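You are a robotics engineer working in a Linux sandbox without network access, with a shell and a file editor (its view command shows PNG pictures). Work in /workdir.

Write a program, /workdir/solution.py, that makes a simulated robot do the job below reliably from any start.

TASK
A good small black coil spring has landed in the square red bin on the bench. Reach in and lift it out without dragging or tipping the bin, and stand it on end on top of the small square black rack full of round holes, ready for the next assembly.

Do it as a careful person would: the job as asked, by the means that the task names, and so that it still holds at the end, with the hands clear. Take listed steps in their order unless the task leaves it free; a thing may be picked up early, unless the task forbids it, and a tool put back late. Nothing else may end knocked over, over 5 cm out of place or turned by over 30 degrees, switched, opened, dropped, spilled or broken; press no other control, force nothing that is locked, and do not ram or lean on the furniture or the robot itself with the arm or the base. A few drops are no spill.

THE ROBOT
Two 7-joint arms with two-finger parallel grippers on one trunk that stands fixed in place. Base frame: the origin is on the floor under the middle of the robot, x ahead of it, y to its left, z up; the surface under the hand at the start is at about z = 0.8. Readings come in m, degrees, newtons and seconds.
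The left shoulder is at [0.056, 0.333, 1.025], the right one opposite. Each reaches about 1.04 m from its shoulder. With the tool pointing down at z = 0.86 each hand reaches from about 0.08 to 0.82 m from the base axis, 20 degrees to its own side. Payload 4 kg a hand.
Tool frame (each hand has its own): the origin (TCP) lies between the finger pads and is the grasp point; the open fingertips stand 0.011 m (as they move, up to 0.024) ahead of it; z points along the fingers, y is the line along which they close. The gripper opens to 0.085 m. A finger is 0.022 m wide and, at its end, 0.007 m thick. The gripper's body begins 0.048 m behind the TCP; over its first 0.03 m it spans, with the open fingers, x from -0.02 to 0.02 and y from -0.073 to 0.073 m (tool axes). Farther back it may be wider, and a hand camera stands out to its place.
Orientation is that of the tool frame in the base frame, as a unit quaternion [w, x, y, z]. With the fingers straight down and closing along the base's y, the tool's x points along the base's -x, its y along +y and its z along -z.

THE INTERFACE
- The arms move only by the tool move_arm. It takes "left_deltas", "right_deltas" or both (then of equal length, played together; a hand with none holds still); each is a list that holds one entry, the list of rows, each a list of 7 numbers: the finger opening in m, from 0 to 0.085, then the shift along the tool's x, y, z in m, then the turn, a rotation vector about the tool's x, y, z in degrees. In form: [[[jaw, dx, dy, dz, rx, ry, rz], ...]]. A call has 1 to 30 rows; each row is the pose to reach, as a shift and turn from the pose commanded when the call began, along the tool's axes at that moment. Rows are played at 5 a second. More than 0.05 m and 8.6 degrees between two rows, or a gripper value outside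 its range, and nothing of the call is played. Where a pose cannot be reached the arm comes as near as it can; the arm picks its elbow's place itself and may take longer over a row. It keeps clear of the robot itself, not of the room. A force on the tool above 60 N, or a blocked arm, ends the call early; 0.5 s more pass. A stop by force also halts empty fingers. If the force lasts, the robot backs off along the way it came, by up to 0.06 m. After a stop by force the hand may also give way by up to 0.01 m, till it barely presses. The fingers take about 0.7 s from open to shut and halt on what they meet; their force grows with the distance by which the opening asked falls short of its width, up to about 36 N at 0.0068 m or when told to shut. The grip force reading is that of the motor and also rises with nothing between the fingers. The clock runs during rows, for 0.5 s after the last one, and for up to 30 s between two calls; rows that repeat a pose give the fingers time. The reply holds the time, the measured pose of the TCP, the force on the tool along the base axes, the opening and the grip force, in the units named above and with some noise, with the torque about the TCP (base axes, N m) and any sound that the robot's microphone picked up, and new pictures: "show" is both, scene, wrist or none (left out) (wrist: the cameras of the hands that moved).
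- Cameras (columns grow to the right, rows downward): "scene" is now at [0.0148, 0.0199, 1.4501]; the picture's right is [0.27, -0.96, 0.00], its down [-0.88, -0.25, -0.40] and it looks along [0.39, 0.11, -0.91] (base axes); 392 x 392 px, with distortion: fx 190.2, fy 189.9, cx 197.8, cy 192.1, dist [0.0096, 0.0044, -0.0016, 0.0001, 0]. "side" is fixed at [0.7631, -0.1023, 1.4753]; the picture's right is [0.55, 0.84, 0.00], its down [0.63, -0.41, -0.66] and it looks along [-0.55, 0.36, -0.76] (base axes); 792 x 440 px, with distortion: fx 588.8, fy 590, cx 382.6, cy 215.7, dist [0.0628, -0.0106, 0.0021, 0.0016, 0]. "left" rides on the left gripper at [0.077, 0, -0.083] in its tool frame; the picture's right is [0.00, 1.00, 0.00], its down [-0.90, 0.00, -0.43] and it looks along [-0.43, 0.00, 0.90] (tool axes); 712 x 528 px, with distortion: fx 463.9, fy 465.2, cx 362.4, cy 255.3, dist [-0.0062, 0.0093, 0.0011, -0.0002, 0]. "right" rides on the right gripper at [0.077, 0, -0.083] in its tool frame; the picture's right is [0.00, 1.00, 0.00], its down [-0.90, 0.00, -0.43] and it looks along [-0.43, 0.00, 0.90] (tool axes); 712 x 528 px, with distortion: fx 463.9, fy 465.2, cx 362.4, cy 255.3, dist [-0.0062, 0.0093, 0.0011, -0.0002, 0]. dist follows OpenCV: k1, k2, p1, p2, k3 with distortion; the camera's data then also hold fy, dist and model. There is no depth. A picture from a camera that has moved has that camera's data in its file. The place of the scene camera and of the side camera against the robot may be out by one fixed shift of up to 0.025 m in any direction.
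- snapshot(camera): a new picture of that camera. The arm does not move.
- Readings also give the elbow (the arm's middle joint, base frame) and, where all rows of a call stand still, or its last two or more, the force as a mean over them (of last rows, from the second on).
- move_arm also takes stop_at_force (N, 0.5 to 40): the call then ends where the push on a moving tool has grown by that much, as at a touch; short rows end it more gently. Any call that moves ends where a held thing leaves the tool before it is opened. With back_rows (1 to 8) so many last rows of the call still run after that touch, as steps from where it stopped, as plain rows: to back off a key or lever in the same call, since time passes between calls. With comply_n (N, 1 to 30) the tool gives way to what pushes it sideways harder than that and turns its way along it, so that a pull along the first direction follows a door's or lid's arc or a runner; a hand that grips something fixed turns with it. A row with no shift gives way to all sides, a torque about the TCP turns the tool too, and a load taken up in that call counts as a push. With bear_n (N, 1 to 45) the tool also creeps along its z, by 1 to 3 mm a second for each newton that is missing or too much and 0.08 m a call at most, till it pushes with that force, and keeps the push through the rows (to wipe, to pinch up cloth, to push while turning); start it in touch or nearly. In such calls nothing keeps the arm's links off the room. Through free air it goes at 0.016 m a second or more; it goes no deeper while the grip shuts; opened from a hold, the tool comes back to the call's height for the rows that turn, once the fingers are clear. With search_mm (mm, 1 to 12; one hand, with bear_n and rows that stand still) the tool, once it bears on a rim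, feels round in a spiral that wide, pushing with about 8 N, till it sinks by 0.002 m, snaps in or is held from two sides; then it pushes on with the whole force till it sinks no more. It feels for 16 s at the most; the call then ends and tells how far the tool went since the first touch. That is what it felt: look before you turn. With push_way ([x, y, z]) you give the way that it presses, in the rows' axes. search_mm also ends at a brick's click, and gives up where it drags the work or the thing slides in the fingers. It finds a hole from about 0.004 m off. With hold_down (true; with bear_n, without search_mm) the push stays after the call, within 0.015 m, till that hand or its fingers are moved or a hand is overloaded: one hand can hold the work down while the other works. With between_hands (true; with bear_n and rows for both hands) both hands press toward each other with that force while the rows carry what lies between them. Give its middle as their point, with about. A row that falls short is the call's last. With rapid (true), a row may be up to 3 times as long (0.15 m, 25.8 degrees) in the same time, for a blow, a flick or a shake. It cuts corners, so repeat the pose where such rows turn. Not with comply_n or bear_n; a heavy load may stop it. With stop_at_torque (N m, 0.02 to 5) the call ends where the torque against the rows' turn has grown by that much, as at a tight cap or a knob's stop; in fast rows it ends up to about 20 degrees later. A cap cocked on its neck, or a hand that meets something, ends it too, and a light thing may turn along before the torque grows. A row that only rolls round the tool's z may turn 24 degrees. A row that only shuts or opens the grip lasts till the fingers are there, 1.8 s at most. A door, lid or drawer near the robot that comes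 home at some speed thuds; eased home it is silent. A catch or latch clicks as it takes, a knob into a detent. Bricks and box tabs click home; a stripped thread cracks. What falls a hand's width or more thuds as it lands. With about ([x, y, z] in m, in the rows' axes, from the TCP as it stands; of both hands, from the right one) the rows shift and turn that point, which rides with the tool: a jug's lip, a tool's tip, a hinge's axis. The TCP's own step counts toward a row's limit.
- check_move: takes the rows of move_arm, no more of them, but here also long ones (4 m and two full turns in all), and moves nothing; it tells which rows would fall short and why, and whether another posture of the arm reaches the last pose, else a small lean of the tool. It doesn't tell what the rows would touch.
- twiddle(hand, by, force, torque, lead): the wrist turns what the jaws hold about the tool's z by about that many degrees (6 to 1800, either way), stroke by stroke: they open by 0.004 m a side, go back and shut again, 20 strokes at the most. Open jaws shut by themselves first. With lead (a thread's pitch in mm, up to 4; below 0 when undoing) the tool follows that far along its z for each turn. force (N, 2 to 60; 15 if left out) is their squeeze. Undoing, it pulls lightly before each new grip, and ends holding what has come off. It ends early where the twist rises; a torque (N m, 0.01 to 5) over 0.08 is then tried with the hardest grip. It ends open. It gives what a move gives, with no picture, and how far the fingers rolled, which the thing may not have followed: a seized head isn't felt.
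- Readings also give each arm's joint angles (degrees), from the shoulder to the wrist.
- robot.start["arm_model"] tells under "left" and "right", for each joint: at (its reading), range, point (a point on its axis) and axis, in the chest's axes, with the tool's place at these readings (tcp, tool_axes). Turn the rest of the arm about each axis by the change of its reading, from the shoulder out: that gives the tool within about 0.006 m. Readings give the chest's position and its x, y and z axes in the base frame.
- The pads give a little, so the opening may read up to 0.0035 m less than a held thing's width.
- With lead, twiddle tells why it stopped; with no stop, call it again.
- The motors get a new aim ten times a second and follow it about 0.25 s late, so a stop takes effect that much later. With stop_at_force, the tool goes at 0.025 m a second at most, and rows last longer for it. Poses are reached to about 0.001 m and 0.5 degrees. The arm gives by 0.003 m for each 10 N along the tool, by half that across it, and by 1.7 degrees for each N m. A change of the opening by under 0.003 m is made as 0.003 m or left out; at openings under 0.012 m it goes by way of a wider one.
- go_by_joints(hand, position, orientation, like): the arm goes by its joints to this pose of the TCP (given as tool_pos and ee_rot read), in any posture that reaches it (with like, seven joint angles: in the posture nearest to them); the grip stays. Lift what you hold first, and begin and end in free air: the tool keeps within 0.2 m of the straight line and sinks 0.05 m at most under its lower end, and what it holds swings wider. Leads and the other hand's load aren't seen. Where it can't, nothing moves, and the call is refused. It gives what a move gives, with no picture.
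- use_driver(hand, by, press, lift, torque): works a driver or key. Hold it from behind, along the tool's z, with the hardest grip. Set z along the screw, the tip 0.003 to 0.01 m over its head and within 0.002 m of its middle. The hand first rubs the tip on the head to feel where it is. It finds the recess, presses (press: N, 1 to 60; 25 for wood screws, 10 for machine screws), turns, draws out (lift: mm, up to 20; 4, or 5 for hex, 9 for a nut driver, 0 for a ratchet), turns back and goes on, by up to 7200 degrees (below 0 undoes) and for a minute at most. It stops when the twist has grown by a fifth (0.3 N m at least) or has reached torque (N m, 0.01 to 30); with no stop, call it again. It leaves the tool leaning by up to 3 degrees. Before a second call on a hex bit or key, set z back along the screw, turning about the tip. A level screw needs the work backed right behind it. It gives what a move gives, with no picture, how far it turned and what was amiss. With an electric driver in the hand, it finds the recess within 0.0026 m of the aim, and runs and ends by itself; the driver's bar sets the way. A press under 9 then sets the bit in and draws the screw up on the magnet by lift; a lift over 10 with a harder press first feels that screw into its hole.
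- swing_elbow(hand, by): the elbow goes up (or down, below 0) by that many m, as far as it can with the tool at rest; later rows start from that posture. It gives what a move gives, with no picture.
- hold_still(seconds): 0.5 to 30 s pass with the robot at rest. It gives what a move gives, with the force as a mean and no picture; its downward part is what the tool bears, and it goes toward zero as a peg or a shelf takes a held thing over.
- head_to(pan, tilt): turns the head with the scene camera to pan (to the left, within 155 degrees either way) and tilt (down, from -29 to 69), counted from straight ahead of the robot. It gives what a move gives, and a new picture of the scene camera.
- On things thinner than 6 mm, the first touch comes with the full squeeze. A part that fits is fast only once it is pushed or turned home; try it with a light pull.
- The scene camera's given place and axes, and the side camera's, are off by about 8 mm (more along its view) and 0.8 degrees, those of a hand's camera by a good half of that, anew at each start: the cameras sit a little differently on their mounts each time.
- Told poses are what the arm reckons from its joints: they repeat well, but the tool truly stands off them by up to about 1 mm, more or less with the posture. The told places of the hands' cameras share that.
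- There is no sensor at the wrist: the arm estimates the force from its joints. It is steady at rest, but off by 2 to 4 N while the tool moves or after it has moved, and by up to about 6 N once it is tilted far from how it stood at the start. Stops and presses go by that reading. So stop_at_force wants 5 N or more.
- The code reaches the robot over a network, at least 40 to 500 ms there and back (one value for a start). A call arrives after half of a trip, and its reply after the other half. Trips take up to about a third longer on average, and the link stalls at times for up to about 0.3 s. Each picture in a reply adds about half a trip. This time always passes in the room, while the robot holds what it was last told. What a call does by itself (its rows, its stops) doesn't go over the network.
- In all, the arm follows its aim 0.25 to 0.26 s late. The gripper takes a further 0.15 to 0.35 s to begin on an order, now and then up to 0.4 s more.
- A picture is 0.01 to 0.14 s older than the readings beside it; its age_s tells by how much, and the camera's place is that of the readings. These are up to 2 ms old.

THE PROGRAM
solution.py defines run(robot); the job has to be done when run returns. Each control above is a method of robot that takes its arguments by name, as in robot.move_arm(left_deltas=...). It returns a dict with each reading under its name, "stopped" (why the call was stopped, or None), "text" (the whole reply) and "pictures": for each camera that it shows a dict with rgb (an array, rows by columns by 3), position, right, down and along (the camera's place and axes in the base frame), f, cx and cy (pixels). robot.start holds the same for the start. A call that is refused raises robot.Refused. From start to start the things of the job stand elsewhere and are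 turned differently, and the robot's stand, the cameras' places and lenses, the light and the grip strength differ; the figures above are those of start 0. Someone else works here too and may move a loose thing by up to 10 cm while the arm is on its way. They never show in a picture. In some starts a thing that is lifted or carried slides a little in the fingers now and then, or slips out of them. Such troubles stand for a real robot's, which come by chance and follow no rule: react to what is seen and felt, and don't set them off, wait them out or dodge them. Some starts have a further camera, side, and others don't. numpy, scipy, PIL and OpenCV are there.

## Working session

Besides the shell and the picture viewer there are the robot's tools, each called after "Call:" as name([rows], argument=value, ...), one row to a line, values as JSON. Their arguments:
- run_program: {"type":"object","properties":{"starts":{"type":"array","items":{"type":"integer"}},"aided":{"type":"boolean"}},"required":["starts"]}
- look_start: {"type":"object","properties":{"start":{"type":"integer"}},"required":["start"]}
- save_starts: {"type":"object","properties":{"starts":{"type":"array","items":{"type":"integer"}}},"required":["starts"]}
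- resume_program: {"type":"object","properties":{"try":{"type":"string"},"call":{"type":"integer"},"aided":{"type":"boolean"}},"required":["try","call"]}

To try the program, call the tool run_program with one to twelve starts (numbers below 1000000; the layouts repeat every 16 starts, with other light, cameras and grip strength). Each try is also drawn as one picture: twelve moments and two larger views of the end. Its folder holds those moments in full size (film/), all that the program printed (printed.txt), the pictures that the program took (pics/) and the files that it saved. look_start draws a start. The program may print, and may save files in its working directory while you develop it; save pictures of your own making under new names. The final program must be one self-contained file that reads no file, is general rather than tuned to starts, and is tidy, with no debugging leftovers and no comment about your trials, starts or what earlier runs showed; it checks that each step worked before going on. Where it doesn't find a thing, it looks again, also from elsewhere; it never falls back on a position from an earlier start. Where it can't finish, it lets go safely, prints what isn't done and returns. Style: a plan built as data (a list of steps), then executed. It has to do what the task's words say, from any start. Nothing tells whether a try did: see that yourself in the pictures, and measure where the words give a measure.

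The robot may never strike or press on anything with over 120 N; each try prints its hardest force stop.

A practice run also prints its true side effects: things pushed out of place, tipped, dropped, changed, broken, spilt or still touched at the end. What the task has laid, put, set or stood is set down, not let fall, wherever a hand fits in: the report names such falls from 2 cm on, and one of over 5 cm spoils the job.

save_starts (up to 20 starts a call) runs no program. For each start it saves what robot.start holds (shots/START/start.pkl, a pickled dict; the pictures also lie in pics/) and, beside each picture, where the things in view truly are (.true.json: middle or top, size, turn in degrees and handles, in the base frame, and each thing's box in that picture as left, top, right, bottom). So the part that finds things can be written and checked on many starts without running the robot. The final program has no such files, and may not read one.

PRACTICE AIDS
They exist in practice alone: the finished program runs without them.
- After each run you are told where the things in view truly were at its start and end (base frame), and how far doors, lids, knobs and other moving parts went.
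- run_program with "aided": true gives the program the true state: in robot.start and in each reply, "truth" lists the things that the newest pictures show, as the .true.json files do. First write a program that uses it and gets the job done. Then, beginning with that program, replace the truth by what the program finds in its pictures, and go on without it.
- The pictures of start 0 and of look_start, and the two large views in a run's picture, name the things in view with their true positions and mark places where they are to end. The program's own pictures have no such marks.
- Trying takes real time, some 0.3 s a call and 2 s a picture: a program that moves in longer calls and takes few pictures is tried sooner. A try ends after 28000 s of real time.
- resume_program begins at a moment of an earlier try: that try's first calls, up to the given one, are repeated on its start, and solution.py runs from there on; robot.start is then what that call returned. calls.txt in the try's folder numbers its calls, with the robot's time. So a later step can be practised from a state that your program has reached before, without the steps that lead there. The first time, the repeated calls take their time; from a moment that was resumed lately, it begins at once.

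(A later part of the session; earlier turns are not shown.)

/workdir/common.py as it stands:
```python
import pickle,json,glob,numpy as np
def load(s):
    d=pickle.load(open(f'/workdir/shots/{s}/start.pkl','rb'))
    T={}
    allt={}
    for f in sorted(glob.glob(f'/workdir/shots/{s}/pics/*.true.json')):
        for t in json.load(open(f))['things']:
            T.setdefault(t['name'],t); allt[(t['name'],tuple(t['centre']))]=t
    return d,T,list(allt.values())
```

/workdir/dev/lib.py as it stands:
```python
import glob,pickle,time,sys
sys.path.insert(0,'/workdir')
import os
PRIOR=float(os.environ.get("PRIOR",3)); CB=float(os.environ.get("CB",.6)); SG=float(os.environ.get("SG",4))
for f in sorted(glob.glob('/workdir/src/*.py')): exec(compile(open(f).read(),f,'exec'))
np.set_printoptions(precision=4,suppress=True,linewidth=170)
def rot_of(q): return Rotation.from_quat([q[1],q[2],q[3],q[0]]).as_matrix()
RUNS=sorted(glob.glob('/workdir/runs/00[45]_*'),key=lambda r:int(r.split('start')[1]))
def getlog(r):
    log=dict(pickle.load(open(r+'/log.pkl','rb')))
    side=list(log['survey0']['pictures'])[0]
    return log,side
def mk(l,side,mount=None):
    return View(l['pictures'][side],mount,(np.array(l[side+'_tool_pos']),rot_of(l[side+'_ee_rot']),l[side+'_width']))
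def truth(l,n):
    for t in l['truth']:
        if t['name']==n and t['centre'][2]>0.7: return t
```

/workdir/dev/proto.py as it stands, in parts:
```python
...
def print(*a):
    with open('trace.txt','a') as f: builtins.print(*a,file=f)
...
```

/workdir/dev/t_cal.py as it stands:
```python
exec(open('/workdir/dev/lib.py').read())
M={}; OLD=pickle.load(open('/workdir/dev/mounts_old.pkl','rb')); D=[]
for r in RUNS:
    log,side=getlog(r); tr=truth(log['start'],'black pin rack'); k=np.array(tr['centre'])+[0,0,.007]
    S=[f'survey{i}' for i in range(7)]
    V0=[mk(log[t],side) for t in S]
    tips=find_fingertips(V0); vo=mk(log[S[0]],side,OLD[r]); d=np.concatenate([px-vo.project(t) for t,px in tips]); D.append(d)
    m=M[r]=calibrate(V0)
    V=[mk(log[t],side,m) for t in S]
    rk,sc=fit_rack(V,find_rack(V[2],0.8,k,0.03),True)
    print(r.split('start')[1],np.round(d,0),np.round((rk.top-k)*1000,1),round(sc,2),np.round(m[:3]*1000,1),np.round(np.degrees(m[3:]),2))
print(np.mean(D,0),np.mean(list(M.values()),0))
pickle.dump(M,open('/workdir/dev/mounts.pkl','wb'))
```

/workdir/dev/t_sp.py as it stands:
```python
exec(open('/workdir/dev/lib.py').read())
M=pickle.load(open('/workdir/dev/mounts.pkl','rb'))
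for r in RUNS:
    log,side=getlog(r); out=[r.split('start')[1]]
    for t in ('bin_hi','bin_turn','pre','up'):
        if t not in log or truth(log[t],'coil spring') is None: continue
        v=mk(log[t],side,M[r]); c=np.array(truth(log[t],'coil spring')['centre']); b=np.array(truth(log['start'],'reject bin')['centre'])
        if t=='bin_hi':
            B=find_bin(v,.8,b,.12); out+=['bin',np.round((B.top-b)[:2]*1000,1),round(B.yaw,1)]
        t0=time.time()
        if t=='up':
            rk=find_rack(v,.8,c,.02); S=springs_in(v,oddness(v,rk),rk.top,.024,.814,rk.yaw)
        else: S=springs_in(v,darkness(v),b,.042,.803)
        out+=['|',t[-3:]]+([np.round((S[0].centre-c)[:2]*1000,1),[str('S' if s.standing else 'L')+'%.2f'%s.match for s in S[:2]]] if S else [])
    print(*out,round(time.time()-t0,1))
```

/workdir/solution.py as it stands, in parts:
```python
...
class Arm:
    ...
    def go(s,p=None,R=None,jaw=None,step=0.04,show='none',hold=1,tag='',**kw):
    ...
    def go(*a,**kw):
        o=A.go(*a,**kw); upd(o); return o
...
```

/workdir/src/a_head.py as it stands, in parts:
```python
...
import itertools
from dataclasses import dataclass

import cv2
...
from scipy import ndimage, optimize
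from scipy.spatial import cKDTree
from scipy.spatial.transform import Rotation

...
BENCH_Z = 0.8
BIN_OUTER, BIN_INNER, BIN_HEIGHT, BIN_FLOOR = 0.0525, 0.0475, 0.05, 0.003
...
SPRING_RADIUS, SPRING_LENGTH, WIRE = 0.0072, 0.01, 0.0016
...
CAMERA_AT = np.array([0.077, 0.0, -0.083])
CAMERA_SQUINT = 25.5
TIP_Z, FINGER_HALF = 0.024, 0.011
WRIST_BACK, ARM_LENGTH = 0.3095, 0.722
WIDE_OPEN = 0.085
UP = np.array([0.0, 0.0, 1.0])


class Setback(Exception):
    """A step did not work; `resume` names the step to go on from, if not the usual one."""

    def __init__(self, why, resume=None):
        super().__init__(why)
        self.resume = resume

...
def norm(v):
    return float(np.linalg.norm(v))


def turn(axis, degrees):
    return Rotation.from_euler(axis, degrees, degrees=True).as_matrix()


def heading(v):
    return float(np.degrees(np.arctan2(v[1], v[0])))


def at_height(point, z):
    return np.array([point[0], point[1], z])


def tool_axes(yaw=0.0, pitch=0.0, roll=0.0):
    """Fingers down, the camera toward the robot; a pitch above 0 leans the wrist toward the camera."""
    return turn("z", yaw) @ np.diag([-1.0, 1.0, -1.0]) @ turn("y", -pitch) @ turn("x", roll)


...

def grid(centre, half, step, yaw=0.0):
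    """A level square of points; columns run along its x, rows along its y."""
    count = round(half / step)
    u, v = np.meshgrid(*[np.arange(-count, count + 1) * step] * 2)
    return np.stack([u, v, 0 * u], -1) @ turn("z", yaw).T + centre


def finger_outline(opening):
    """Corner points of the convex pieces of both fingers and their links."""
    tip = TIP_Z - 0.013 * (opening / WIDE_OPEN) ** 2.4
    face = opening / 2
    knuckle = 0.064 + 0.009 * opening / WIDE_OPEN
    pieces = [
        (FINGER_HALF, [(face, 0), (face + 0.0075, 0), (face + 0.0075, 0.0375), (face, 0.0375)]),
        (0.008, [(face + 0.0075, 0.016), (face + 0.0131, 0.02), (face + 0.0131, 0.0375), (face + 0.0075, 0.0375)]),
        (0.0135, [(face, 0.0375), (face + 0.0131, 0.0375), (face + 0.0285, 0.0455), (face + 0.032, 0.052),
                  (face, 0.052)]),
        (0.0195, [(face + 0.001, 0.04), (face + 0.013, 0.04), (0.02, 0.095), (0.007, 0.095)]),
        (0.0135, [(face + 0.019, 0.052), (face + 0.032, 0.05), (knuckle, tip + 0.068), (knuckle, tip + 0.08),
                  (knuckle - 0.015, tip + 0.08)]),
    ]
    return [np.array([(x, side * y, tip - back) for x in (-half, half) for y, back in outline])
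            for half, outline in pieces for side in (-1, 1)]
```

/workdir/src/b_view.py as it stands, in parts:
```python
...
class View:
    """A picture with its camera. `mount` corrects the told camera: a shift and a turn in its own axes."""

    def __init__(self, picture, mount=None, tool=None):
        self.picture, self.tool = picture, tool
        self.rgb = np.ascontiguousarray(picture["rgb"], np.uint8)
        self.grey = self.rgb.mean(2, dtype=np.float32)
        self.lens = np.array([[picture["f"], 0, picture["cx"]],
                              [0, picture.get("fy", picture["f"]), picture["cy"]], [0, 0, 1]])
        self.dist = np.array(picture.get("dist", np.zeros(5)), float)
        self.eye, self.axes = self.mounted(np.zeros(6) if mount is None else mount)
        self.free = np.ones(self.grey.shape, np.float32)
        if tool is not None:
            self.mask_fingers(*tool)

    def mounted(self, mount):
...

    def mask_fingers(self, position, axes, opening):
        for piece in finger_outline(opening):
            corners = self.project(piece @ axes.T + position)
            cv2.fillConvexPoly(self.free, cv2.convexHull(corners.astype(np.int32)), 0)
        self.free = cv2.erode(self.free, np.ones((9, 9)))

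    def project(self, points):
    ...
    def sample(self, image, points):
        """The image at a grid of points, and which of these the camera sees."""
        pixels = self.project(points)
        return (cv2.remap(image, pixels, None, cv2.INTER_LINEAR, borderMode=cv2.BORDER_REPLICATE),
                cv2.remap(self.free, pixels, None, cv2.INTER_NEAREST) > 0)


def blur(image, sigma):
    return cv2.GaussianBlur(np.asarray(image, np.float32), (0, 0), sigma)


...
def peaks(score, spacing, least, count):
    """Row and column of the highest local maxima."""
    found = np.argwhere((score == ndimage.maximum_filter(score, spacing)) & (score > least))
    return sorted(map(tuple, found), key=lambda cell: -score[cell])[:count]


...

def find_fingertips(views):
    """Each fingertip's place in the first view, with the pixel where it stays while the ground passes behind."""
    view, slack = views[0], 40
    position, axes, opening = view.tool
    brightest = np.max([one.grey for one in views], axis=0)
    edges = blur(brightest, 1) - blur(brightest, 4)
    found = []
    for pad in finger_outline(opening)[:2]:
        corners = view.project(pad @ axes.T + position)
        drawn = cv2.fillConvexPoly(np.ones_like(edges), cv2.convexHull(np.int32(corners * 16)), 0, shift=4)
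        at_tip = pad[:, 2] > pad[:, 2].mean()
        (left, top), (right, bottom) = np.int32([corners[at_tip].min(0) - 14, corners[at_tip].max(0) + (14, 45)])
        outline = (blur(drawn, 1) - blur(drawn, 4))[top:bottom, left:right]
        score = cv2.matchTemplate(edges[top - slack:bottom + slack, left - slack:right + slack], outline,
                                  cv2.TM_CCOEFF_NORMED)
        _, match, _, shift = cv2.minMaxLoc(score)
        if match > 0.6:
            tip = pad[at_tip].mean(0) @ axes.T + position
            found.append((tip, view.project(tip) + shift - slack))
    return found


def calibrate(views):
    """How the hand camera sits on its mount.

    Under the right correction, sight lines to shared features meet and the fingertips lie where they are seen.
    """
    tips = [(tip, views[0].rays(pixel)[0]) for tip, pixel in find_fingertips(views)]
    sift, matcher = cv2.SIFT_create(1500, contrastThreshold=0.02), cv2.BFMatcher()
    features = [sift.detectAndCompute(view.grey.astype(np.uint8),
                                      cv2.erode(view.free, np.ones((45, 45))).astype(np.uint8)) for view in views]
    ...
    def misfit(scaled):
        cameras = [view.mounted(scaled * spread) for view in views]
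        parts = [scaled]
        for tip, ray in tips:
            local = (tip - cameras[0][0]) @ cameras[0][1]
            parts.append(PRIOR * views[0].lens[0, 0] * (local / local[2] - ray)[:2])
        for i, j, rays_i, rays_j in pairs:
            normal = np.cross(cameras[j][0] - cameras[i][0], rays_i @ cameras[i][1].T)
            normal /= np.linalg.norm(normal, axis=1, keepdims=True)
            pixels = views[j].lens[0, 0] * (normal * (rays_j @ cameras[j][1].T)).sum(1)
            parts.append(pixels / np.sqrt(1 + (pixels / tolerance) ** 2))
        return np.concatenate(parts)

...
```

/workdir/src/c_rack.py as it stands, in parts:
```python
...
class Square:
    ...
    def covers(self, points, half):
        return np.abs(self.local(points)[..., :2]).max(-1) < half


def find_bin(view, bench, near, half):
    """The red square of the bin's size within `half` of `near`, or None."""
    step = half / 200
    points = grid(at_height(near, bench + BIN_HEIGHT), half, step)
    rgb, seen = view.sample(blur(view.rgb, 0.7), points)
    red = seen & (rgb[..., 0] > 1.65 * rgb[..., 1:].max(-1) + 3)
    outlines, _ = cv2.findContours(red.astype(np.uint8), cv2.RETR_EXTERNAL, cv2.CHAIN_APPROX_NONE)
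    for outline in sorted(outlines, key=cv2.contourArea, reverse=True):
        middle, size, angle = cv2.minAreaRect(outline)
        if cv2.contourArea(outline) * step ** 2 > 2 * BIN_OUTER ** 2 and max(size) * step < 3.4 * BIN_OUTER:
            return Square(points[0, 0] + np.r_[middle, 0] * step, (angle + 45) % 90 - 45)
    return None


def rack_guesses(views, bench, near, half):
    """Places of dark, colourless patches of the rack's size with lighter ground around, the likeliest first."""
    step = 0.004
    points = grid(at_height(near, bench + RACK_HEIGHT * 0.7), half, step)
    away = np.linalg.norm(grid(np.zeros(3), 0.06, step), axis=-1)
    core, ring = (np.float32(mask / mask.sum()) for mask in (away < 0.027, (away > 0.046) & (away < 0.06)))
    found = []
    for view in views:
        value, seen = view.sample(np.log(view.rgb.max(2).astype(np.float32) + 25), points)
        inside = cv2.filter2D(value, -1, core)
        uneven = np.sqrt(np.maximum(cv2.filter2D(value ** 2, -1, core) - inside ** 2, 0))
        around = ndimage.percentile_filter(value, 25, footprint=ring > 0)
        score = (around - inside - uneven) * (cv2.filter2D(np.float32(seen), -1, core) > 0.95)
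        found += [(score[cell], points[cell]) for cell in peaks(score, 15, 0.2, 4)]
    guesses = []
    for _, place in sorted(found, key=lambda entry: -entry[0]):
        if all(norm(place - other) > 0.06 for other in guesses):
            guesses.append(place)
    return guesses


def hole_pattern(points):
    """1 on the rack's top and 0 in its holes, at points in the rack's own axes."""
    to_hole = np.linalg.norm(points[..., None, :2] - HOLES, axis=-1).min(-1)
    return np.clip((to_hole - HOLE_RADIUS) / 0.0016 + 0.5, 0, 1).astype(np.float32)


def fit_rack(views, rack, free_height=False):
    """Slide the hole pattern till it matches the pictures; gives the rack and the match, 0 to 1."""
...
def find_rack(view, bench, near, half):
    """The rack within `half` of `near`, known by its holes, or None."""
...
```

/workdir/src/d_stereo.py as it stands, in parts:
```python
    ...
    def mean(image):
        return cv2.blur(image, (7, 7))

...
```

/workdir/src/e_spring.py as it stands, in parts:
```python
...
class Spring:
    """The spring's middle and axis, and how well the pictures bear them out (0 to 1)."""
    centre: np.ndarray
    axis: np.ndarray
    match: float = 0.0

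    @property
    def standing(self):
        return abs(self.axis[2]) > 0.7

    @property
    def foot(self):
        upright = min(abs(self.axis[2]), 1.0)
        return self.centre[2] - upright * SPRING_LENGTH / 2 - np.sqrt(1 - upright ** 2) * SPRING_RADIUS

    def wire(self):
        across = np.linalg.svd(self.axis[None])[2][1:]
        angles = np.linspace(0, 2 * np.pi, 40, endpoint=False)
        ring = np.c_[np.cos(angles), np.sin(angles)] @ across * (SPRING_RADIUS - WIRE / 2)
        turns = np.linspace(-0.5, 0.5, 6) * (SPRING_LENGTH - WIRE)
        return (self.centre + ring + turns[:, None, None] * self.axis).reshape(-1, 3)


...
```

View /workdir/v.png

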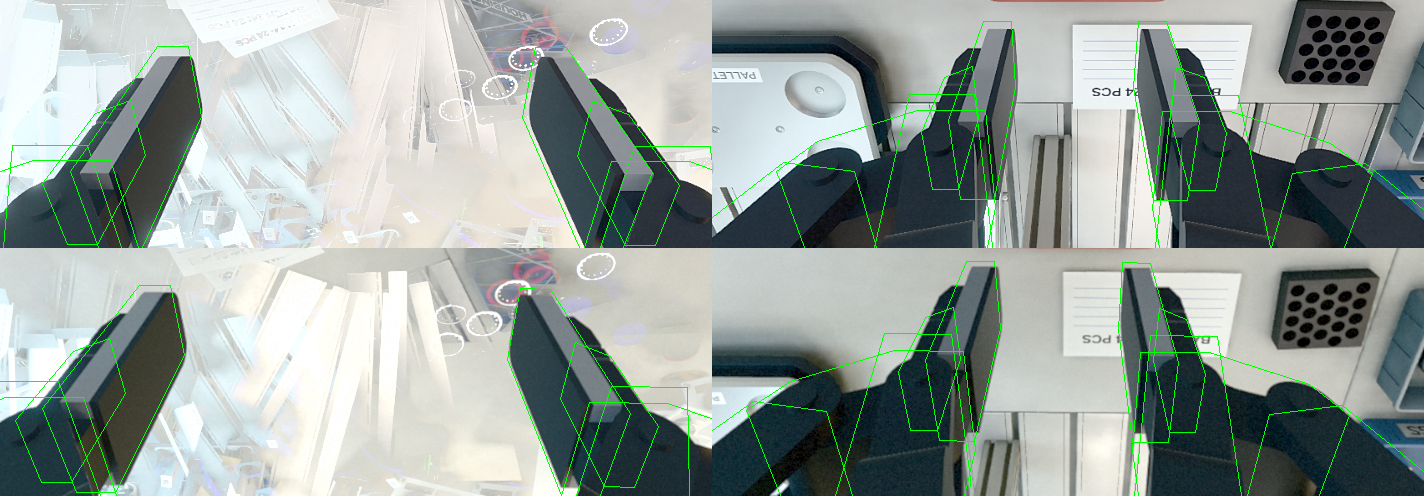

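```bash
cd /workdir; python - <<'E'
import re
s=open('src/a_head.py').read()
s=s.replace("(0.008, [(face + 0.0075, 0.016), (face + 0.0131, 0.02), (face + 0.0131, 0.0375), (face + 0.0075, 0.0375)]),",
"(0.008, [(face + 0.0075, 0.006), (face + 0.0131, 0.011), (face + 0.0131, 0.0375), (face + 0.0075, 0.0375)]),")
open('src/a_head.py','w').write(s)
s=open('src/b_view.py').read()
a=s.index('def find_fingertips'); b=s.index('def calibrate')
s=s[:a]+'''def find_fingertips(views):
    """Each open fingertip's place in the first view, with the pixel where it stays while the ground passes behind."""
    view, slack = views[0], 40
    position, axes, opening = view.tool
    brightest = np.max([one.grey for one in views], axis=0)
    edges = blur(brightest, 1) - blur(brightest, 4)
    outline = [(piece * (0.87, 1, 1) - UP * 0.0019) @ axes.T + position for piece in finger_outline(opening)]
    found = []
    for pad, rib in zip(outline[:2], outline[2:4]):
        drawn = np.ones_like(edges)
        for piece in (pad, rib):
            cv2.fillConvexPoly(drawn, cv2.convexHull(np.int32(view.project(piece) * 16)), 0, shift=4)
        tip = pad[(pad - pad.mean(0)) @ axes[:, 2] > 0]
        left, top = np.int32(view.project(tip).min(0) - 14)
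        right, bottom = np.int32(view.project(tip).max(0) + (14, 45))
        score = cv2.matchTemplate(edges[top - slack:bottom + slack, left - slack:right + slack],
                                  (blur(drawn, 1) - blur(drawn, 4))[top:bottom, left:right], cv2.TM_CCOEFF_NORMED)
        _, match, _, shift = cv2.minMaxLoc(score)
        if match > 0.45:
            found.append((tip.mean(0), view.project(tip.mean(0)) + shift - slack))
    return found


'''+s[b:]
open('src/b_view.py','w').write(s)
E
python dev/t_cal.py; python dev/t_sp.py
```

```text
0 [ 4. -0.  2.  0.] [-0.1  1.1 -0.3] 0.96 [-1.8  1.1 -1.3] [ 0.03 -0.02 -0.17]
1 [ -6.  -3. -14.  -3.] [ 0.2 -0.6  0. ] 0.92 [ 5.8 -3.4  0.2] [ 0.21 -0.2   0.03]
3 [ 8. -4.  2. -4.] [ 0.6  0.6 -0.1] 0.92 [-4.4  4.2 -1.3] [0.13 0.48 0.11]
4 [4. 4. 2. 4.] [ 0.6 -0.8  0.6] 0.93 [-4.3 -7.  -0.9] [-0.46  0.11 -0.36]
5 [ 1.  3. 12.  3.] [-0.1  1.3 -0.1] 0.88 [-1.3  1.2  4.6] [-0.18 -0.05 -0.23]
6 [-0. -2. -9. -3.] [-1.  -0.4 -0.6] 0.95 [ 0.6 -1.3 -4.5] [-0.04 -0.08  0.35]
7 [ 2. -0. -2. -2.] [-0.4 -1.7 -0.1] 0.91 [-1.  -4.5  1.2] [ 0.11 -0.08  0.1 ]
8 [-8.  2.  5.  3.] [-0.7 -0.8  0.9] 0.93 [ 1.9 -3.9  1.9] [-0.15  0.1  -0.11]
9 [ 7. -4. -2. -4.] [ 0.5 -0.6  0.1] 0.93 [ 2.6  3.  -2.5] [-0.13  0.22 -0.54]
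10 [-3.  8.  2.  7.] [ 1.  -0.6  0.7] 0.94 [ 1.8 -0.7  2.1] [-0.41 -0.05  0.44]
11 [ -0.   0. -11.  -2.] [ 0.8 -2.   0.1] 0.95 [ 1.4 -1.2 -1.5] [-0.1  -0.28  0.21]
12 [-4. -2. -2. -3.] [-1.2 -1.   0.9] 0.92 [ 1.7  5.8 -0. ] [ 0.11 -0.26  0.2 ]
13 [ 8. -5. -6. -6.] [-0.3 -1.6 -1.3] 0.9 [-3.3  1.5 -5. ] [-0.46  0.21 -0.27]
14 [-11.   9.   6.   9.] [ 1.7 -2.4  1.9] 0.94 [ 1.7 -2.   6.9] [ 0.12  0.47 -0.11]
18 [-7. -1. -1. -1.] [-0.  -1.2 -2. ] 0.94 [ 1.5 -2.6  0.9] [-0.   -0.22  0.24]
[-0.3649  0.2692 -1.0523 -0.1503] [ 0.0002 -0.0006  0.     -0.0014  0.0004 -0.0001]
0 bin [-2.4  0.3] 0.0 | _hi [-0.2  0.3] ['S0.81'] | urn [0.8 0.4] ['S0.81', 'L0.48'] | pre [ 0.4 -0.1] ['S0.82'] | up [-0.6 -0.3] ['S0.78', 'S0.37'] 0.9
1 bin [-2.7 -1.2] 0.0 | _hi [ 0.1 -1.7] ['S0.79'] | urn [ 0.3 -0.8] ['S0.78'] | pre [ 1.  -0.8] ['S0.78', 'L0.25'] | up [ 0.4 -1. ] ['S0.69', 'L0.42'] 0.9
3 bin [-1.2  0. ] 0.0 | _hi [ 1. -0.] ['S0.78'] | urn [1.4 0. ] ['S0.73'] | pre [ 1.  -0.4] ['S0.70', 'L0.21'] | up [ 0.7 -0.3] ['S0.71'] 0.6
4 bin [-2.1 -0.6] 0.0 | _hi [ 0.6 -0.9] ['S0.73'] | urn [ 0.6 -1.4] ['S0.74'] | pre [ 0.2 -0.2] ['S0.72', 'L0.30'] | up [0.4 0.5] ['S0.64', 'S0.38'] 0.9
5 bin [-2.4  1.5] 0.0 | _hi [-0.4  1.2] ['S0.78'] | urn [-0.5  1. ] ['S0.82'] | pre [0.6 1. ] ['S0.64'] | up [0.2 1.3] ['S0.78'] 0.7
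6 bin [-2.4 -0.3] 0.0 | _hi [-0.2 -0.6] ['S0.80'] | urn [-0.5  1.5] ['L0.55', 'L0.36'] | pre [-4.2 16.2] ['L0.26', 'L0.26'] 0.4
7 bin [-3.3 -1.5] 0.0 | _hi [-0.8 -1.8] ['S0.76'] | urn [-0.9 -1.8] ['S0.77', 'L0.53'] | pre [-0.5 -1.1] ['S0.82', 'L0.26'] | up [ 0.3 -1.7] ['S0.69', 'S0.50'] 0.9
8 bin [-3.  -0.3] 0.0 | _hi [ 0.1 -0.6] ['S0.78'] | urn [-0.6  0.3] ['S0.74'] | pre [-0.1  0.1] ['S0.76', 'L0.28'] | up [-0.5  0.3] ['S0.54', 'L0.43'] 0.8
9 bin [-1.5 -0.3] 0.0 | _hi [ 0.7 -0.6] ['S0.77'] | urn [ 1.1 -0.1] ['S0.75'] | pre [ 0.6 -0.2] ['S0.77', 'L0.35'] | up [ 0.4 -0.6] ['S0.87', 'S0.49'] 0.9
10 bin [-1.2 -0.6] 0.0 | _hi [ 1.2 -0.7] ['S0.76'] | urn [ 1.  -0.6] ['S0.81'] | pre [ 0.7 -0.4] ['S0.82', 'L0.27'] 0.3
11 bin [-1.8 -0.9] 0.0 | _hi [ 1.1 -1.3] ['S0.73'] | urn [ 0.6 -0.2] ['S0.83', 'L0.43'] | pre [ 0.1 -0.5] ['S0.76', 'L0.25'] | up [ 0.6 -0.6] ['S0.75'] 0.7
12 bin [-2.1 -0.6] 0.0 | _hi [-0.1 -1.2] ['S0.76'] | urn [-0.2 -1.4] ['S0.84', 'L0.39'] | pre [ 0.3 -0.3] ['S0.81'] | up [ 0.1 -0.3] ['S0.76'] 0.7
13 bin [-2.7 -0.6] 0.0 | _hi [-0.7 -1.1] ['S0.74', 'S0.36'] | urn [-0.8 -1.5] ['S0.77', 'L0.51'] | pre [-0.8 -0.7] ['S0.73'] | up [-0.9 -0.6] ['S0.93', 'S0.57'] 0.9
14 bin [-1.2 -1.8] 0.0 | _hi [ 0.8 -2.1] ['S0.78'] | urn [ 1.5 -1.6] ['S0.82', 'L0.53'] | pre [ 0.7 -2.1] ['S0.49', 'L0.28'] 0.3
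18 bin [-3.3 -0.3] 0.0 | _hi [-0.7 -0.5] ['S0.77'] | urn [ 0.3 -0.6] ['S0.86', 'L0.38'] | pre [ 0.7 -0.2] ['S0.79', 'L0.30'] | up [ 0.2 -0.3] ['S0.84', 'L0.51'] 0.9
```

```bash
cd /workdir; cat > dev/t_x.py <<'E'
exec(open('/workdir/dev/lib.py').read())
from common import load
C=[]
for s in range(36):
    d,T,A=load(s); C.append(np.r_[d['chest position'],np.ravel(d['chest axes']),d['left_tool_pos'],d['right_tool_pos']])
C=np.array(C); print(C.min(0)); print(C.max(0)); print([k for k in d], list(d['pictures']))
M=pickle.load(open('/workdir/dev/mounts.pkl','rb'))
for r in RUNS:
    log,side=getlog(r); out=[r.split('start')[1]]
    k=np.array(truth(log['start'],'black pin rack')['centre'])+[0,0,.007]
    rk=find_rack(mk(log['survey2'],side,M[r]),.8,k,.03)
    for t in ('via','top','near'):
        if t in log:
            v=mk(log[t],side,M[r]); f,sc=fit_rack([v],rk); out+=[t,np.round((f.top-k)[:2]*1000,1),round(sc,2)]
    print(*out)
print(log['near']['text'])
E
python dev/t_x.py; grep -h -A3 "^touch" runs/005_start0/trace.txt runs/005_start3/trace.txt | cut -c1-330; cat runs/005_start0/printed.txt | head -20
```

```text
[-0.0002 -0.0002  1.0246  1.     -0.0002  0.      0.      1.      0.      0.      0.      1.      0.3755  0.0199  1.0276  0.3665 -0.4482  1.0257]
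[0.0002 0.0002 1.025  1.     0.     0.     0.0002 1.     0.     0.     0.     1.     0.5451 0.4623 1.1305 0.5357 0.0067 1.1359]
['stopped', 'text', 'time_s', 'left_tool_pos', 'left_ee_rot', 'left_wrist_force', 'left_ft_torque', 'left_width', 'left_grasp_force', 'left_joint angles', 'left_elbow', 'right_tool_pos', 'right_ee_rot', 'right_wrist_force', 'right_ft_torque', 'right_width', 'right_grasp_force', 'right_joint angles', 'right_elbow', 'chest position', 'chest axes', 'head pan, tilt', 'pictures', 'arm_model'] ['scene', 'right', 'left', 'side']
0 via [0.5 1. ] 0.93 top [0.2 0.2] 0.91 near [0.6 0.2] 0.73
1 via [ 0.4 -0.8] 0.0 top [0.3 0.4] 0.89 near [0.4 0.7] 0.74
3 via [0.4 0.3] 0.0 top [ 0.7 -0. ] 0.92 near [0.9 0.1] 0.8
4 via [ 0.9 -0.8] 0.0 top [ 0.1 -0.3] 0.89 near [-0.  -0.1] 0.72
5 via [0.3 0.5] 0.88 top [0.4 0.8] 0.91 near [0.3 0.9] 0.77
6
7 via [-0.3 -0.6] 0.95 top [-0.4 -1.2] 0.86 near [-0.7 -0.8] 0.63
8 via [ 0.7 -0.4] 0.94 top [-0.4 -0. ] 0.91 near [-0.2 -0. ] 0.73
9 via [ 0.2 -0.1] 0.96 top [ 0.1 -0.4] 0.89 near [ 0.1 -0.6] 0.72
10
11 via [ 0.8 -1.9] 0.0 top [ 0.2 -0.9] 0.92 near [-0.3 -0.6] 0.72
12 via [-0.6 -1. ] 0.0 top [-0.  -0.6] 0.94 near [-0.  -0.7] 0.81
13 via [-1.  -1.7] 0.0 top [-1. -1.] 0.92 near [-1.  -0.8] 0.75
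14
18 via [-1.3 -1.1] 0.0 top [ 0.7 -0.8] 0.9 near [ 1.  -0.6] 0.72
time_s: 56.9
left_tool_pos: [0.3599, 0.3601, 1.1301]
left_ee_rot: [-0.003, 0.0, 1.0, 0.0]
left_wrist_force: [-0.2, -0.8, -0.5]
left_mean force: [-0.23, -0.74, -0.53]
left_ft_torque: [-0.01, -0.18, -0.02]
left_width: 0.0853
left_grasp_force: 0.0
left_joint angles: [-89.0, 10.0, -94.4, 91.1, 10.0, 89.9, 174.4]
left_elbow: [0.0489, 0.3972, 1.4401]
right_tool_pos: [0.4749, -0.1099, 0.8484]
right_ee_rot: [-0.002, -0.001, 1.0, 0.001]
right_wrist_force: [0.0, -0.3, 0.9]
right_mean force: [0.08, -0.31, 0.75]
right_ft_torque: [-0.16, -0.26, -0.02]
right_width: 0.0144
right_grasp_force: 42.9
right_joint angles: [-7.5, 52.2, -63.0, 96.6, 50.9, 64.8, 109.6]
right_elbow: [0.3849, -0.382, 1.2868]
right joints allow a turn about the tool's z of: [360.0, -80.0]
chest position: [-0.0001, 0.0001, 1.025]
chest axes: [[1.0, 0.0, 0.0], [0.0, 1.0, 0.0], [0.0, 0.0, 1.0]]
head pan, tilt: [-18.1, 53.4]
touch left t 48.4 err [-0.1 -0.3  6. ] ang 0.28 w 0.0143 gf 36.0 F [-2.4, 2.0, 0.9] stopped in row 13 (left hand): the force on the tool changed by as much as was asked; the commanded pose now lies on the row's line, as far along as the tool got [-17.0, 48.2, -57.9, 101.0, 47.4, 59.1, 121.2]
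   MOVED coil spring [0.489, 0.194, 0.819] -90.0 0 in tool [-0.1  0.3 23. ]
   TEXT ['time_s: 48.4', "stopped in row 13 (left hand): the force on the tool changed by as much as was asked; the commanded pose now lies on the row's line, as far along as the tool got"]
ease left t 49.6 err [ 0.3  0.  -0.2] ang 0.36 w 0.0143 gf 36.0 F [-2.0, 2.4, 1.0] None [-17.0, 48.0, -57.9, 100.9, 47.2, 59.1, 120.8]
--
touch left t 49.3 err [-0.9  0.4  6.3] ang 0.43 w 0.0144 gf 27.9 F [-0.1, -0.2, 0.3] stopped in row 14 (left hand): the force on the tool changed by as much as was asked; the commanded pose now lies on the row's line, as far along as the tool got [17.6, 64.6, -30.8, 41.7, 29.8, 73.8, 141.4]
   MOVED coil spring [0.691, 0.017, 0.82] -90.0 5 in tool [-0.1  0.5 22.3]
   TEXT ['time_s: 49.3', "stopped in row 14 (left hand): the force on the tool changed by as much as was asked; the commanded pose now lies on the row's line, as far along as the tool got"]
ease left t 50.5 err [ 0.2  0.2 -0.1] ang 0.62 w 0.0144 gf 27.6 F [-0.1, -0.2, -0.4] None [18.2, 65.0, -30.6, 40.1, 30.0, 75.3, 142.1]
```

```bash
cd /workdir; cp solution.py dev/solution_aided.py; python - <<'E'
s=open('src/a_head.py').read()
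a=s.index('def tool_axes'); b=s.index('def grid')
s=s[:a]+s[b:]
s=s.replace("from dataclasses import dataclass\n","from dataclasses import dataclass, replace\nfrom functools import cached_property, lru_cache\n")
s=s.replace("from scipy.spatial import cKDTree\n","from scipy.spatial import ConvexHull, cKDTree\n")
s=s.replace("""WRIST_BACK, ARM_LENGTH = 0.3095, 0.722
WIDE_OPEN = 0.085
UP = np.array([0.0, 0.0, 1.0])
""","""WRIST_BACK, ARM_LENGTH = 0.3095, 0.72
WIDE_OPEN = 0.085

# How the work is done.
HOVER = 0.06
TIP_GAP = 0.0025
MOST_SETBACKS = 14

UP = np.array([0.0, 0.0, 1.0])
TOOL_DOWN = np.diag([-1.0, 1.0, -1.0])
""")
a=s.index('def finger_outline')
s=s[:a]+'''@dataclass(frozen=True)
class Pose:
    """A tool pose. With no turn, the fingers point down and the camera is on the robot's side.

    A pitch above 0 leans the wrist toward the camera.
    """
    position: np.ndarray
    yaw: float = 0.0
    pitch: float = 0.0
    roll: float = 0.0

    @cached_property
    def angles(self):
        return np.array([self.yaw, self.pitch, self.roll], float)

    @cached_property
    def axes(self):
        return Rotation.from_euler("ZYX", self.angles * (1, -1, -1), degrees=True).as_matrix() @ TOOL_DOWN

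    def to_base(self, points):
        return points @ self.axes.T + self.position

    def to_tool(self, points):
        return (points - self.position) @ self.axes

    def shifted(self, by):
        return replace(self, position=self.position + by)

    def backed(self, distance):
        return self.shifted(-distance * self.axes[:, 2])

    def toward(self, other, share):
        return Pose(self.position + share * (other.position - self.position),
                    *(self.angles + share * (other.angles - self.angles)))


def stepped(route, step, degrees=8.0):
    """Poses along `route`, after its first, no farther apart than `step` and `degrees`."""
    poses = []
    for start, end in zip(route, route[1:]):
        count = int(max(norm(end.position - start.position) / step, norm(end.angles - start.angles) / degrees)) + 1
        poses += [start.toward(end, (index + 1) / count) for index in range(count)]
    return poses


def viewpoint(target, yaw, slant, height):
    """The pose in which the hand camera, `height` above `target`, looks at it `slant` off the vertical."""
    eye = target + height * (UP - np.tan(np.radians(slant)) * turn("z", yaw)[:, 0])
    pose = Pose(eye, yaw, slant - CAMERA_SQUINT)
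    return pose.shifted(-pose.axes @ CAMERA_AT)


@lru_cache(maxsize=32)
'''+s[a:].rstrip()+'''


@lru_cache(maxsize=1)
def body_outline():
    """Corner points of the convex pieces of the hand's body, its camera and the wrist."""
    boxes = [((-0.053, 0), (-0.02, 0.02), (-0.122, -0.086)),
             ((0, 0.096), (-0.016, 0.016), (-0.13, -0.084)),
             ((0, 0.075), (-0.047, 0.047), (-0.167, -0.14)),
             ((-0.02, 0.02), (-0.04, 0.04), (-0.09, -0.048))]
    wrist = [turn("z", angle)[:, 0] * 0.043 + UP * z for angle in range(0, 360, 30) for z in (-0.085, -0.36)]
    return [np.array(list(itertools.product(*box))) for box in boxes] + [np.array(wrist)]


@lru_cache(maxsize=8)
def hand_faces(opening):
    """The planes that bound the hand's pieces, and where each piece's planes begin."""
    faces = [np.unique(ConvexHull(piece).equations.round(6), axis=0)
             for piece in finger_outline(opening) + body_outline()]
    return np.vstack(faces), np.cumsum([0] + [len(planes) for planes in faces[:-1]])


def clearance(pose, opening, points):
    """How far the hand at least stays from `points`, counted up to 0.05 m."""
    local = pose.to_tool(points)
    local = local[(np.abs(local[:, :2]).max(1) < 0.15) & (local[:, 2] < TIP_Z + 0.05)]
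    if not len(local):
        return 0.05
    planes, starts = hand_faces(opening)
    return min(np.maximum.reduceat(planes[:, :3] @ local.T + planes[:, 3:], starts).min(), 0.05)


def lowest(pose, pieces):
    return pose.to_base(np.vstack(pieces))[:, 2].min()


def cheapest(options, surcharge, allowed=lambda option: True):
    """Of (cost, option) pairs, the allowed one that costs least once its surcharge, 0 or more, is added."""
    best = (np.inf, None)
    for cost, option in sorted(options, key=lambda pair: pair[0]):
        if cost >= best[0]:
            break
        total = cost + surcharge(option)
        if total < best[0] and allowed(option):
            best = (total, option)
    return best


'''
open('src/a_head.py','w').write(s)

s=open('src/b_view.py').read()
s=s.replace('''    """A picture with its camera. `mount` corrects the told camera: a shift and a turn in its own axes."""

    def __init__(self, picture, mount=None, tool=None):
        self.picture, self.tool = picture, tool
''','''    """A picture with its camera, and for a hand camera the hand's pose and opening.

    `mount` corrects the told camera by a shift and a turn in its own axes.
    """

    def __init__(self, picture, mount=None, pose=None, opening=None):
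        self.picture, self.pose, self.opening = picture, pose, opening
''')
s=s.replace('''        if tool is not None:
            self.mask_fingers(*tool)
''','''        if pose is not None:
            self.mask_fingers()
''')
s=s.replace('''    def mask_fingers(self, position, axes, opening):
        for piece in finger_outline(opening):
            corners = self.project(piece @ axes.T + position)
''','''    def mask_fingers(self):
        for piece in finger_outline(self.opening):
            corners = self.project(self.pose.to_base(piece))
''')
s=s.replace("    position, axes, opening = view.tool\n","")
s=s.replace("outline = [(piece * (0.87, 1, 1) - UP * 0.0019) @ axes.T + position for piece in finger_outline(opening)]","outline = [view.pose.to_base(piece * (0.87, 1, 1) - (0, 0, 0.0019)) for piece in finger_outline(view.opening)]")
s=s.replace("(pad - pad.mean(0)) @ axes[:, 2] > 0","(pad - pad.mean(0)) @ view.pose.axes[:, 2] > 0")
s=s.replace("PRIOR * views","3 * views")
open('src/b_view.py','w').write(s)

s=open('src/e_spring.py').read()
s=s.replace("CB *","0.6 *").replace(", SG)",", 4)")
open('src/e_spring.py','w').write(s)

s=open('src/c_rack.py').read()
s=s.replace('''def find_bin(view''','''def bin_walls(square):
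    """Points on the inside of the bin's walls and on its rim."""
    rings = [(BIN_INNER, -depth) for depth in np.arange(0, BIN_HEIGHT - 0.002, 0.005)] + [(BIN_OUTER, 0)]
    wall = np.array([(half, along, z) for half, z in rings for along in np.linspace(-half, half, 28)])
    return np.vstack([wall @ turn("z", square.yaw + angle).T for angle in range(0, 360, 90)]) + square.top


def find_bin(view''')
s=s.replace("def rack_guesses(views, bench","def rack_guesses(view, bench")
a=s.index("    found = []\n    for view in views:\n        value"); b=s.index("def hole_pattern")
s=s[:a]+'''    value, seen = view.sample(np.log(view.rgb.max(2).astype(np.float32) + 25), points)
    inside = cv2.filter2D(value, -1, core)
    uneven = np.sqrt(np.maximum(cv2.filter2D(value ** 2, -1, core) - inside ** 2, 0))
    around = ndimage.percentile_filter(value, 25, footprint=ring > 0)
    score = (around - inside - uneven) * (cv2.filter2D(np.float32(seen), -1, core) > 0.95)
    return [points[cell] for cell in peaks(score, 25, 0.2, 2)]


'''+s[b:]
open('src/c_rack.py','w').write(s)
E
cat > src/f_arm.py <<'E'
# ---------------------------------------------------------------- the arms

class Arm:
    """One arm with its gripper and hand camera."""

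    def __init__(self, robot, side):
        self.robot, self.side, self.readings = robot, side, robot.start
        self.sign = 1 if side == "left" else -1
        self.shoulder = robot.start["chest position"] + np.array([0.06, self.sign * 0.333, 0])
        self.jaw = WIDE_OPEN
        self.mount = None

    def read(self, name):
        return self.readings[f"{self.side}_{name}"]

    @property
    def pose(self):
        axes = Rotation.from_quat(np.roll(self.read("ee_rot"), -1)).as_matrix()
        yaw, pitch, roll = Rotation.from_matrix(axes @ TOOL_DOWN).as_euler("ZYX", degrees=True) * (1, -1, -1)
        return Pose(np.array(self.read("tool_pos")), self.sign * ((self.sign * yaw + 100) % 360 - 100), pitch, roll)

    def reaches(self, pose):
        """Whether the arm is long enough for `pose`; the wrist turns less far inward when it is stretched."""
        stretch = norm(pose.backed(WRIST_BACK).position - self.shoulder)
        return stretch < ARM_LENGTH and np.interp(stretch, (0.55, 0.68), (-75, -35)) <= self.sign * pose.yaw <= 240

    def deltas(self, poses):
        start = self.pose
        rows = [np.r_[self.jaw, start.to_tool(pose.position),
                      Rotation.from_matrix(start.axes.T @ pose.axes).as_rotvec(degrees=True)] for pose in poses]
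        return {f"{self.side}_deltas": [np.array(rows).tolist()]}

    def can_follow(self, *route):
        """Whether the robot itself expects to reach every pose of `route`."""
        reply = self.robot.check_move(**self.deltas(stepped([self.pose, *route], 0.1, 30)))
        return not reply.get(f"{self.side} hand would fall short")

    def move(self, *route, step=0.03, guard=None):
        """Go along `route` and settle; False if something stopped the arm. `guard` is the force that does."""
        poses = stepped([self.pose, *route], step)
        poses += poses[-1:] * 2
        limit = {"stop_at_force": guard} if guard else {}
        for first in range(0, len(poses), 20):
            self.readings = self.robot.move_arm(**self.deltas(poses[first:first + 20]), show="none", **limit)
            if self.readings["stopped"]:
                return False
        return True

    def grip(self, jaw):
        """Drive the fingers to `jaw`; gives the opening that they come to."""
        self.jaw = jaw
        self.readings = self.robot.move_arm(**self.deltas([self.pose] * 6), show="none")
        return self.read("width")

    def unwind(self):
        """Take a posture that leaves the wrist free to turn, if the present one does not."""
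        if self.read("joint angles")[6] < 0:
            self.readings = self.robot.go_by_joints(hand=self.side, position=[0.38, self.sign * 0.12, 1.13],
                                                    orientation=[0, 0, 1, 0], like=[-10, 35, -85, 85, 35, 90, 100])

    def look(self):
        picture = self.robot.snapshot(camera=self.side)["pictures"][self.side]
        return View(picture, self.mount, self.pose, self.read("width"))


E
cat > src/g_job.py <<'E'
# ---------------------------------------------------------------- what is known, and getting about

def overviews(robot):
    """Pictures of the whole bench: those at hand, then new ones with the head turned."""
    pictures = robot.start["pictures"]
    yield from (View(pictures[name]) for name in ("scene", "side") if name in pictures)
    for pan in (0, 35, -35):
        yield View(robot.head_to(pan=pan, tilt=60)["pictures"]["scene"])


def rack_leads(robot):
    """Places at which to look for the rack: what resembles it from afar, then the bench piece by piece."""
    for view in overviews(robot):
        yield from rack_guesses(view, BENCH_Z, (0.55, 0), 0.36)
    for x, y in itertools.product((0.55, 0.4, 0.7), (0, 0.17, -0.17)):
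        yield np.array([x, y, BENCH_Z])


class Job:
    """The robot, and what it has found out so far."""

    def __init__(self, robot):
        self.robot = robot
        self.arms = [Arm(robot, "left"), Arm(robot, "right")]
        self.arm = None
        self.bench = BENCH_Z
        self.leads = rack_leads(robot)
        self.bin = self.rack = None
        self.clutter = np.zeros((0, 3))
        self.spring = None      # where it was last seen or felt
        self.held = None        # the spring in the tool frame, while it is gripped
        self.goal = None        # the pose in which it is gripped or set down next
        self.opening = WIDE_OPEN
        self.done = False

    @property
    def other_arm(self):
        return next(arm for arm in self.arms if arm is not self.arm)

    @property
    def bin_floor(self):
        return at_height(self.bin.top, self.bench + BIN_FLOOR)

    @property
    def obstacles(self):
        return np.vstack([self.clutter, bin_walls(self.bin)])

    def travel(self, goal, guard=None):
        """Go to `goal` by the shortest way that keeps clear of everything known."""
        arm, start, obstacles = self.arm, self.arm.pose, self.obstacles
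        opening = round(arm.read("width"), 3)
        aside = turn("z", heading(goal.position - start.position))[:, 1]
        routes = [(0.0, [goal])]
        for rise in (0, 0.03, 0.08, 0.15):
            routes.append((0.002 + rise * 0.04, [start.shifted(UP * rise), goal.shifted(UP * rise), goal]))
            for share, swerve in itertools.product((0.65, 0.3), (0, 0.05, -0.05, 0.1, -0.1)):
                via = start.toward(goal, share).position + UP * rise + aside * swerve
                routes.append((0.001 + (rise + abs(swerve)) * 0.03, [replace(goal, position=via), goal]))
        room = min(clearance(start, opening, obstacles), clearance(goal, opening, obstacles), 0.025)

        def tightness(route):
            poses = stepped([start, *route], 0.015)
            if not all(map(arm.reaches, poses[len(poses) // 5:])):
                return np.inf
            least = min(clearance(pose, opening, obstacles) for pose in poses)
            return max(room - least, 0) if least > min(room - 0.002, 0.005) else np.inf

        _, route = cheapest(routes, tightness)
        if route is None:
            raise Setback("there is no clear way for the hand")
        arrived = arm.move(*route, guard=guard)
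        self.check_hold()
        if not arrived or norm(arm.pose.position - goal.position) > 0.01:
            arm.move(arm.pose.toward(start, 0.1).shifted(UP * 0.01), step=0.01)
            raise Setback("the hand did not get through")

    def look_at(self, target, yaw, slant, height):
        """A picture of `target` from about the given viewpoint, as near to it as the hand can go."""
        for _ in range(30):
            pose = viewpoint(target, self.arm.sign * yaw, slant, height)
            if not self.arm.reaches(pose):
                slant += 1.5
            elif clearance(pose, round(self.arm.jaw, 3), self.obstacles) < 0.025:
                height += 0.01
            else:
                self.travel(pose)
                return self.arm.look()
        raise Setback("the hand camera cannot get to where it has to look")

    def back_out(self):
        """Draw the fingers back along their length, to above the rim of the bin."""
        pose = self.arm.pose
        below = self.bench + BIN_HEIGHT + 0.015 - lowest(pose, finger_outline(0.0))
        if below > 0:
            self.arm.move(pose.backed(below / -pose.axes[2, 2]), step=0.01)

    def check_hold(self):
        if self.held and self.arm.read("width") < 0.6 * SPRING_LENGTH:
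            self.spring, self.held = Spring(self.arm.pose.to_base(self.held.centre), UP), None
            raise Setback("the spring has slipped out of the fingers", find_spring)


# ---------------------------------------------------------------- choosing how to take it and put it down

def crowding(poses, opening, obstacles, enough, least):
    """By how much the hand's room in `poses` falls short of `enough`; endless below `least`."""
    room = enough
    for pose in poses:
        room = min(room, clearance(pose, opening, obstacles))
        if room < least:
            return np.inf
    return enough - room


def grasps(job):
    """Costs, poses and openings with which the pads would close on the spring's middle."""
    spring, sign = job.spring, job.arm.sign
    if spring.standing:
        yaws = [job.bin.yaw + sign * angle for angle in range(-75, 241, 15)]
    else:
        yaws = [heading(spring.axis) + angle for angle in range(-450, 451, 90)]
    for yaw, pitch, roll in itertools.product(yaws, (0, 8, -8, 15, -15, 22, -22, -32), (0, 7, -7)):
        pose = Pose(spring.centre, yaw, pitch, roll)
        end_on = abs(spring.axis @ pose.axes[:, 1]) > 0.7
        width = SPRING_LENGTH if end_on else 2 * SPRING_RADIUS
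        cost = abs(yaw) * 1e-5 + abs(roll) * 2e-4 + (abs(pitch) * 8e-5 if spring.standing else
                                                   0.005 if end_on else (22 - min(abs(pitch), 22)) * 2e-4)
        along = pose.axes[:, 0] / norm(pose.axes[:2, 0]) * (1, 1, 0)
        for shift in (0, 0.003, -0.003, 0.006, -0.006):
            moved = pose.shifted(along * shift - pose.axes[:, 2] * (TIP_Z - 0.003))
            gap = lowest(moved, finger_outline(width)[:2]) - spring.foot
            moved = moved.backed((TIP_GAP - gap) / -pose.axes[2, 2])
            x, _, z = moved.to_tool(spring.centre)
            bite = min(TIP_Z - z, FINGER_HALF - abs(x) - 0.002, 0.0024)
            if bite > -0.0005:
                for play, extra in ((0.016, 0), (0.008, 0.002)):
                    yield cost + extra + abs(x) * 0.15 + 0.0024 - bite, (moved, round(width + play, 3))


def plan_grasp(job):
    arm, obstacles, walls = job.arm, job.obstacles, bin_walls(job.bin)

    def surcharge(grasp):
        pose, opening = grasp
        way_in = [pose.backed(distance) for distance in (0, 0.015, 0.03, 0.045, HOVER)]
        if not (arm.reaches(pose) and arm.reaches(way_in[-1])) or lowest(pose, body_outline()) < job.bench + 0.055:
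            return np.inf
        return (2 * crowding(way_in, opening, walls, 0.006, 0.001) + 0.3 * crowding(way_in, opening, job.clutter, 0.02, 0.004)
                + 0.003 * hidden_in_bin(job, pose.to_base(CAMERA_AT), job.spring.centre))

    return cheapest(grasps(job), surcharge, lambda grasp: arm.can_follow(grasp[0].backed(HOVER), grasp[0]))[1]


def hidden_in_bin(job, eye, point):
    """Whether the bin's wall stands between `eye` and a point in the bin."""
    at_rim = point + (eye - point) * (job.bin.top[2] - point[2]) / (eye[2] - point[2])
    return job.bin.covers(point, BIN_OUTER) and not job.bin.covers(at_rim, BIN_INNER - 0.006)


def placings(arm, held, spot, yaws, pitches, shifts):
    """Poses in which the held spring or a fingertip just meets the ground near `spot`, with the spring's lean."""
    for yaw, pitch in itertools.product(yaws, pitches):
        pose = Pose(np.zeros(3), arm.sign * yaw, pitch)
        spring = Spring(pose.to_base(held.centre), pose.axes @ held.axis)
        low = min(spring.foot, lowest(pose, finger_outline(2 * SPRING_RADIUS)[:2]))
        for shift in shifts:
            yield spring.lean, norm(shift), pose.shifted(spot + shift - at_height(spring.centre, low))


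def offsets(distance):
    return [np.zeros(3)] + [turn("z", angle)[:, 0] * distance for angle in range(0, 360, 45)]


def plan_standing(job, arm, held, allowed=lambda pose: True):
    """The cost and the pose with which `arm` best stands the held spring on the rack."""
    obstacles = job.obstacles
    options = [(lean * 6e-4 + shift * 0.6 + abs(pose.yaw) * 2e-5, pose) for lean, shift, pose in
               placings(arm, held, job.rack.top, range(-70, 241, 10), range(-32, 23, 3), offsets(0.008)) if lean < 11]

    def surcharge(pose):
        way_in = [pose.backed(distance) for distance in (0, 0.02, 0.04, HOVER)]
        if not (arm.reaches(pose) and arm.reaches(way_in[-1])):
            return np.inf
        return crowding(way_in, 0.03, obstacles, 0.025, 0.004)

    return cheapest(options, surcharge, allowed)


def plan_resting(job, spot):
    """A pose in which to put the spring down near `spot` for a better grip: on its end if it will tip that way."""
    arm, obstacles = job.arm, job.obstacles
    options = [((lean if lean < 42 else 150 - lean) * 3e-4 + shift * 0.2 + abs(pose.yaw - arm.pose.yaw) * 1e-5, pose)
               for lean, shift, pose in
               placings(arm, job.held, spot, range(-45, 226, 45), range(-38, 23, 4), offsets(0.012))]

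    def surcharge(pose):
        way_in = [pose.backed(distance) for distance in (0, 0.02, 0.04, HOVER)]
        if not (arm.reaches(pose) and arm.reaches(way_in[-1])) or lowest(pose, body_outline()) < job.bench + 0.055:
            return np.inf
        return 2 * crowding(way_in, 0.03, obstacles, 0.006, 0.001)

    return cheapest(options, surcharge, lambda pose: arm.can_follow(pose.backed(HOVER), pose))[1]


E
python - <<'E'
s=open('/workdir/src/e_spring.py').read()
s=s.replace('''    @property
    def standing(self):
        return abs(self.axis[2]) > 0.7

    @property
    def foot(self):
        upright = min(abs(self.axis[2]), 1.0)
        return self.centre[2] - upright * SPRING_LENGTH / 2 - np.sqrt(1 - upright ** 2) * SPRING_RADIUS
''','''    @property
    def lean(self):
        return np.degrees(np.arctan2(norm(self.axis[:2]), abs(self.axis[2])))

    @property
    def standing(self):
        return self.lean < 45

    @property
    def foot(self):
        lean = np.radians(self.lean)
        return self.centre[2] - np.cos(lean) * SPRING_LENGTH / 2 - np.sin(lean) * SPRING_RADIUS
''')
open('/workdir/src/e_spring.py','w').write(s)
E
grep -h "fall short" -r runs/*/printed.txt runs/*/calls.txt | head -3 | cut -c1-400
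```

```text
CHECK {'stopped': None, 'text': 'right hand would fall short: row 2 (row 2: joint 4 at its end (1 is at the shoulder); short by 0.235 m and 0.0 degrees; no clear posture reaches the last pose from here)', 'right hand would fall short': 'row 2 (row 2: joint 4 at its end (1 is at the shoulder); short by 0.235 m and 0.0 degrees; no clear posture reaches the last pose from here)', 'pictures': {}}
CHECK {'stopped': None, 'text': 'right hand would fall short: row 2 (row 2: joint 4 at its end (1 is at the shoulder); short by 0.224 m and 0.0 degrees; no clear posture reaches the last pose from here)', 'right hand would fall short': 'row 2 (row 2: joint 4 at its end (1 is at the shoulder); short by 0.224 m and 0.0 degrees; no clear posture reaches the last pose from here)', 'pictures': {}}
CHECK {'stopped': None, 'text': 'left hand would fall short: row 2 (row 2: joint 4 at its end (1 is at the shoulder); short by 0.391 m and 0.0 degrees; no clear posture reaches the last pose from here)', 'left hand would fall short': 'row 2 (row 2: joint 4 at its end (1 is at the shoulder); short by 0.391 m and 0.0 degrees; no clear posture reaches the last pose from here)', 'pictures': {}}
```

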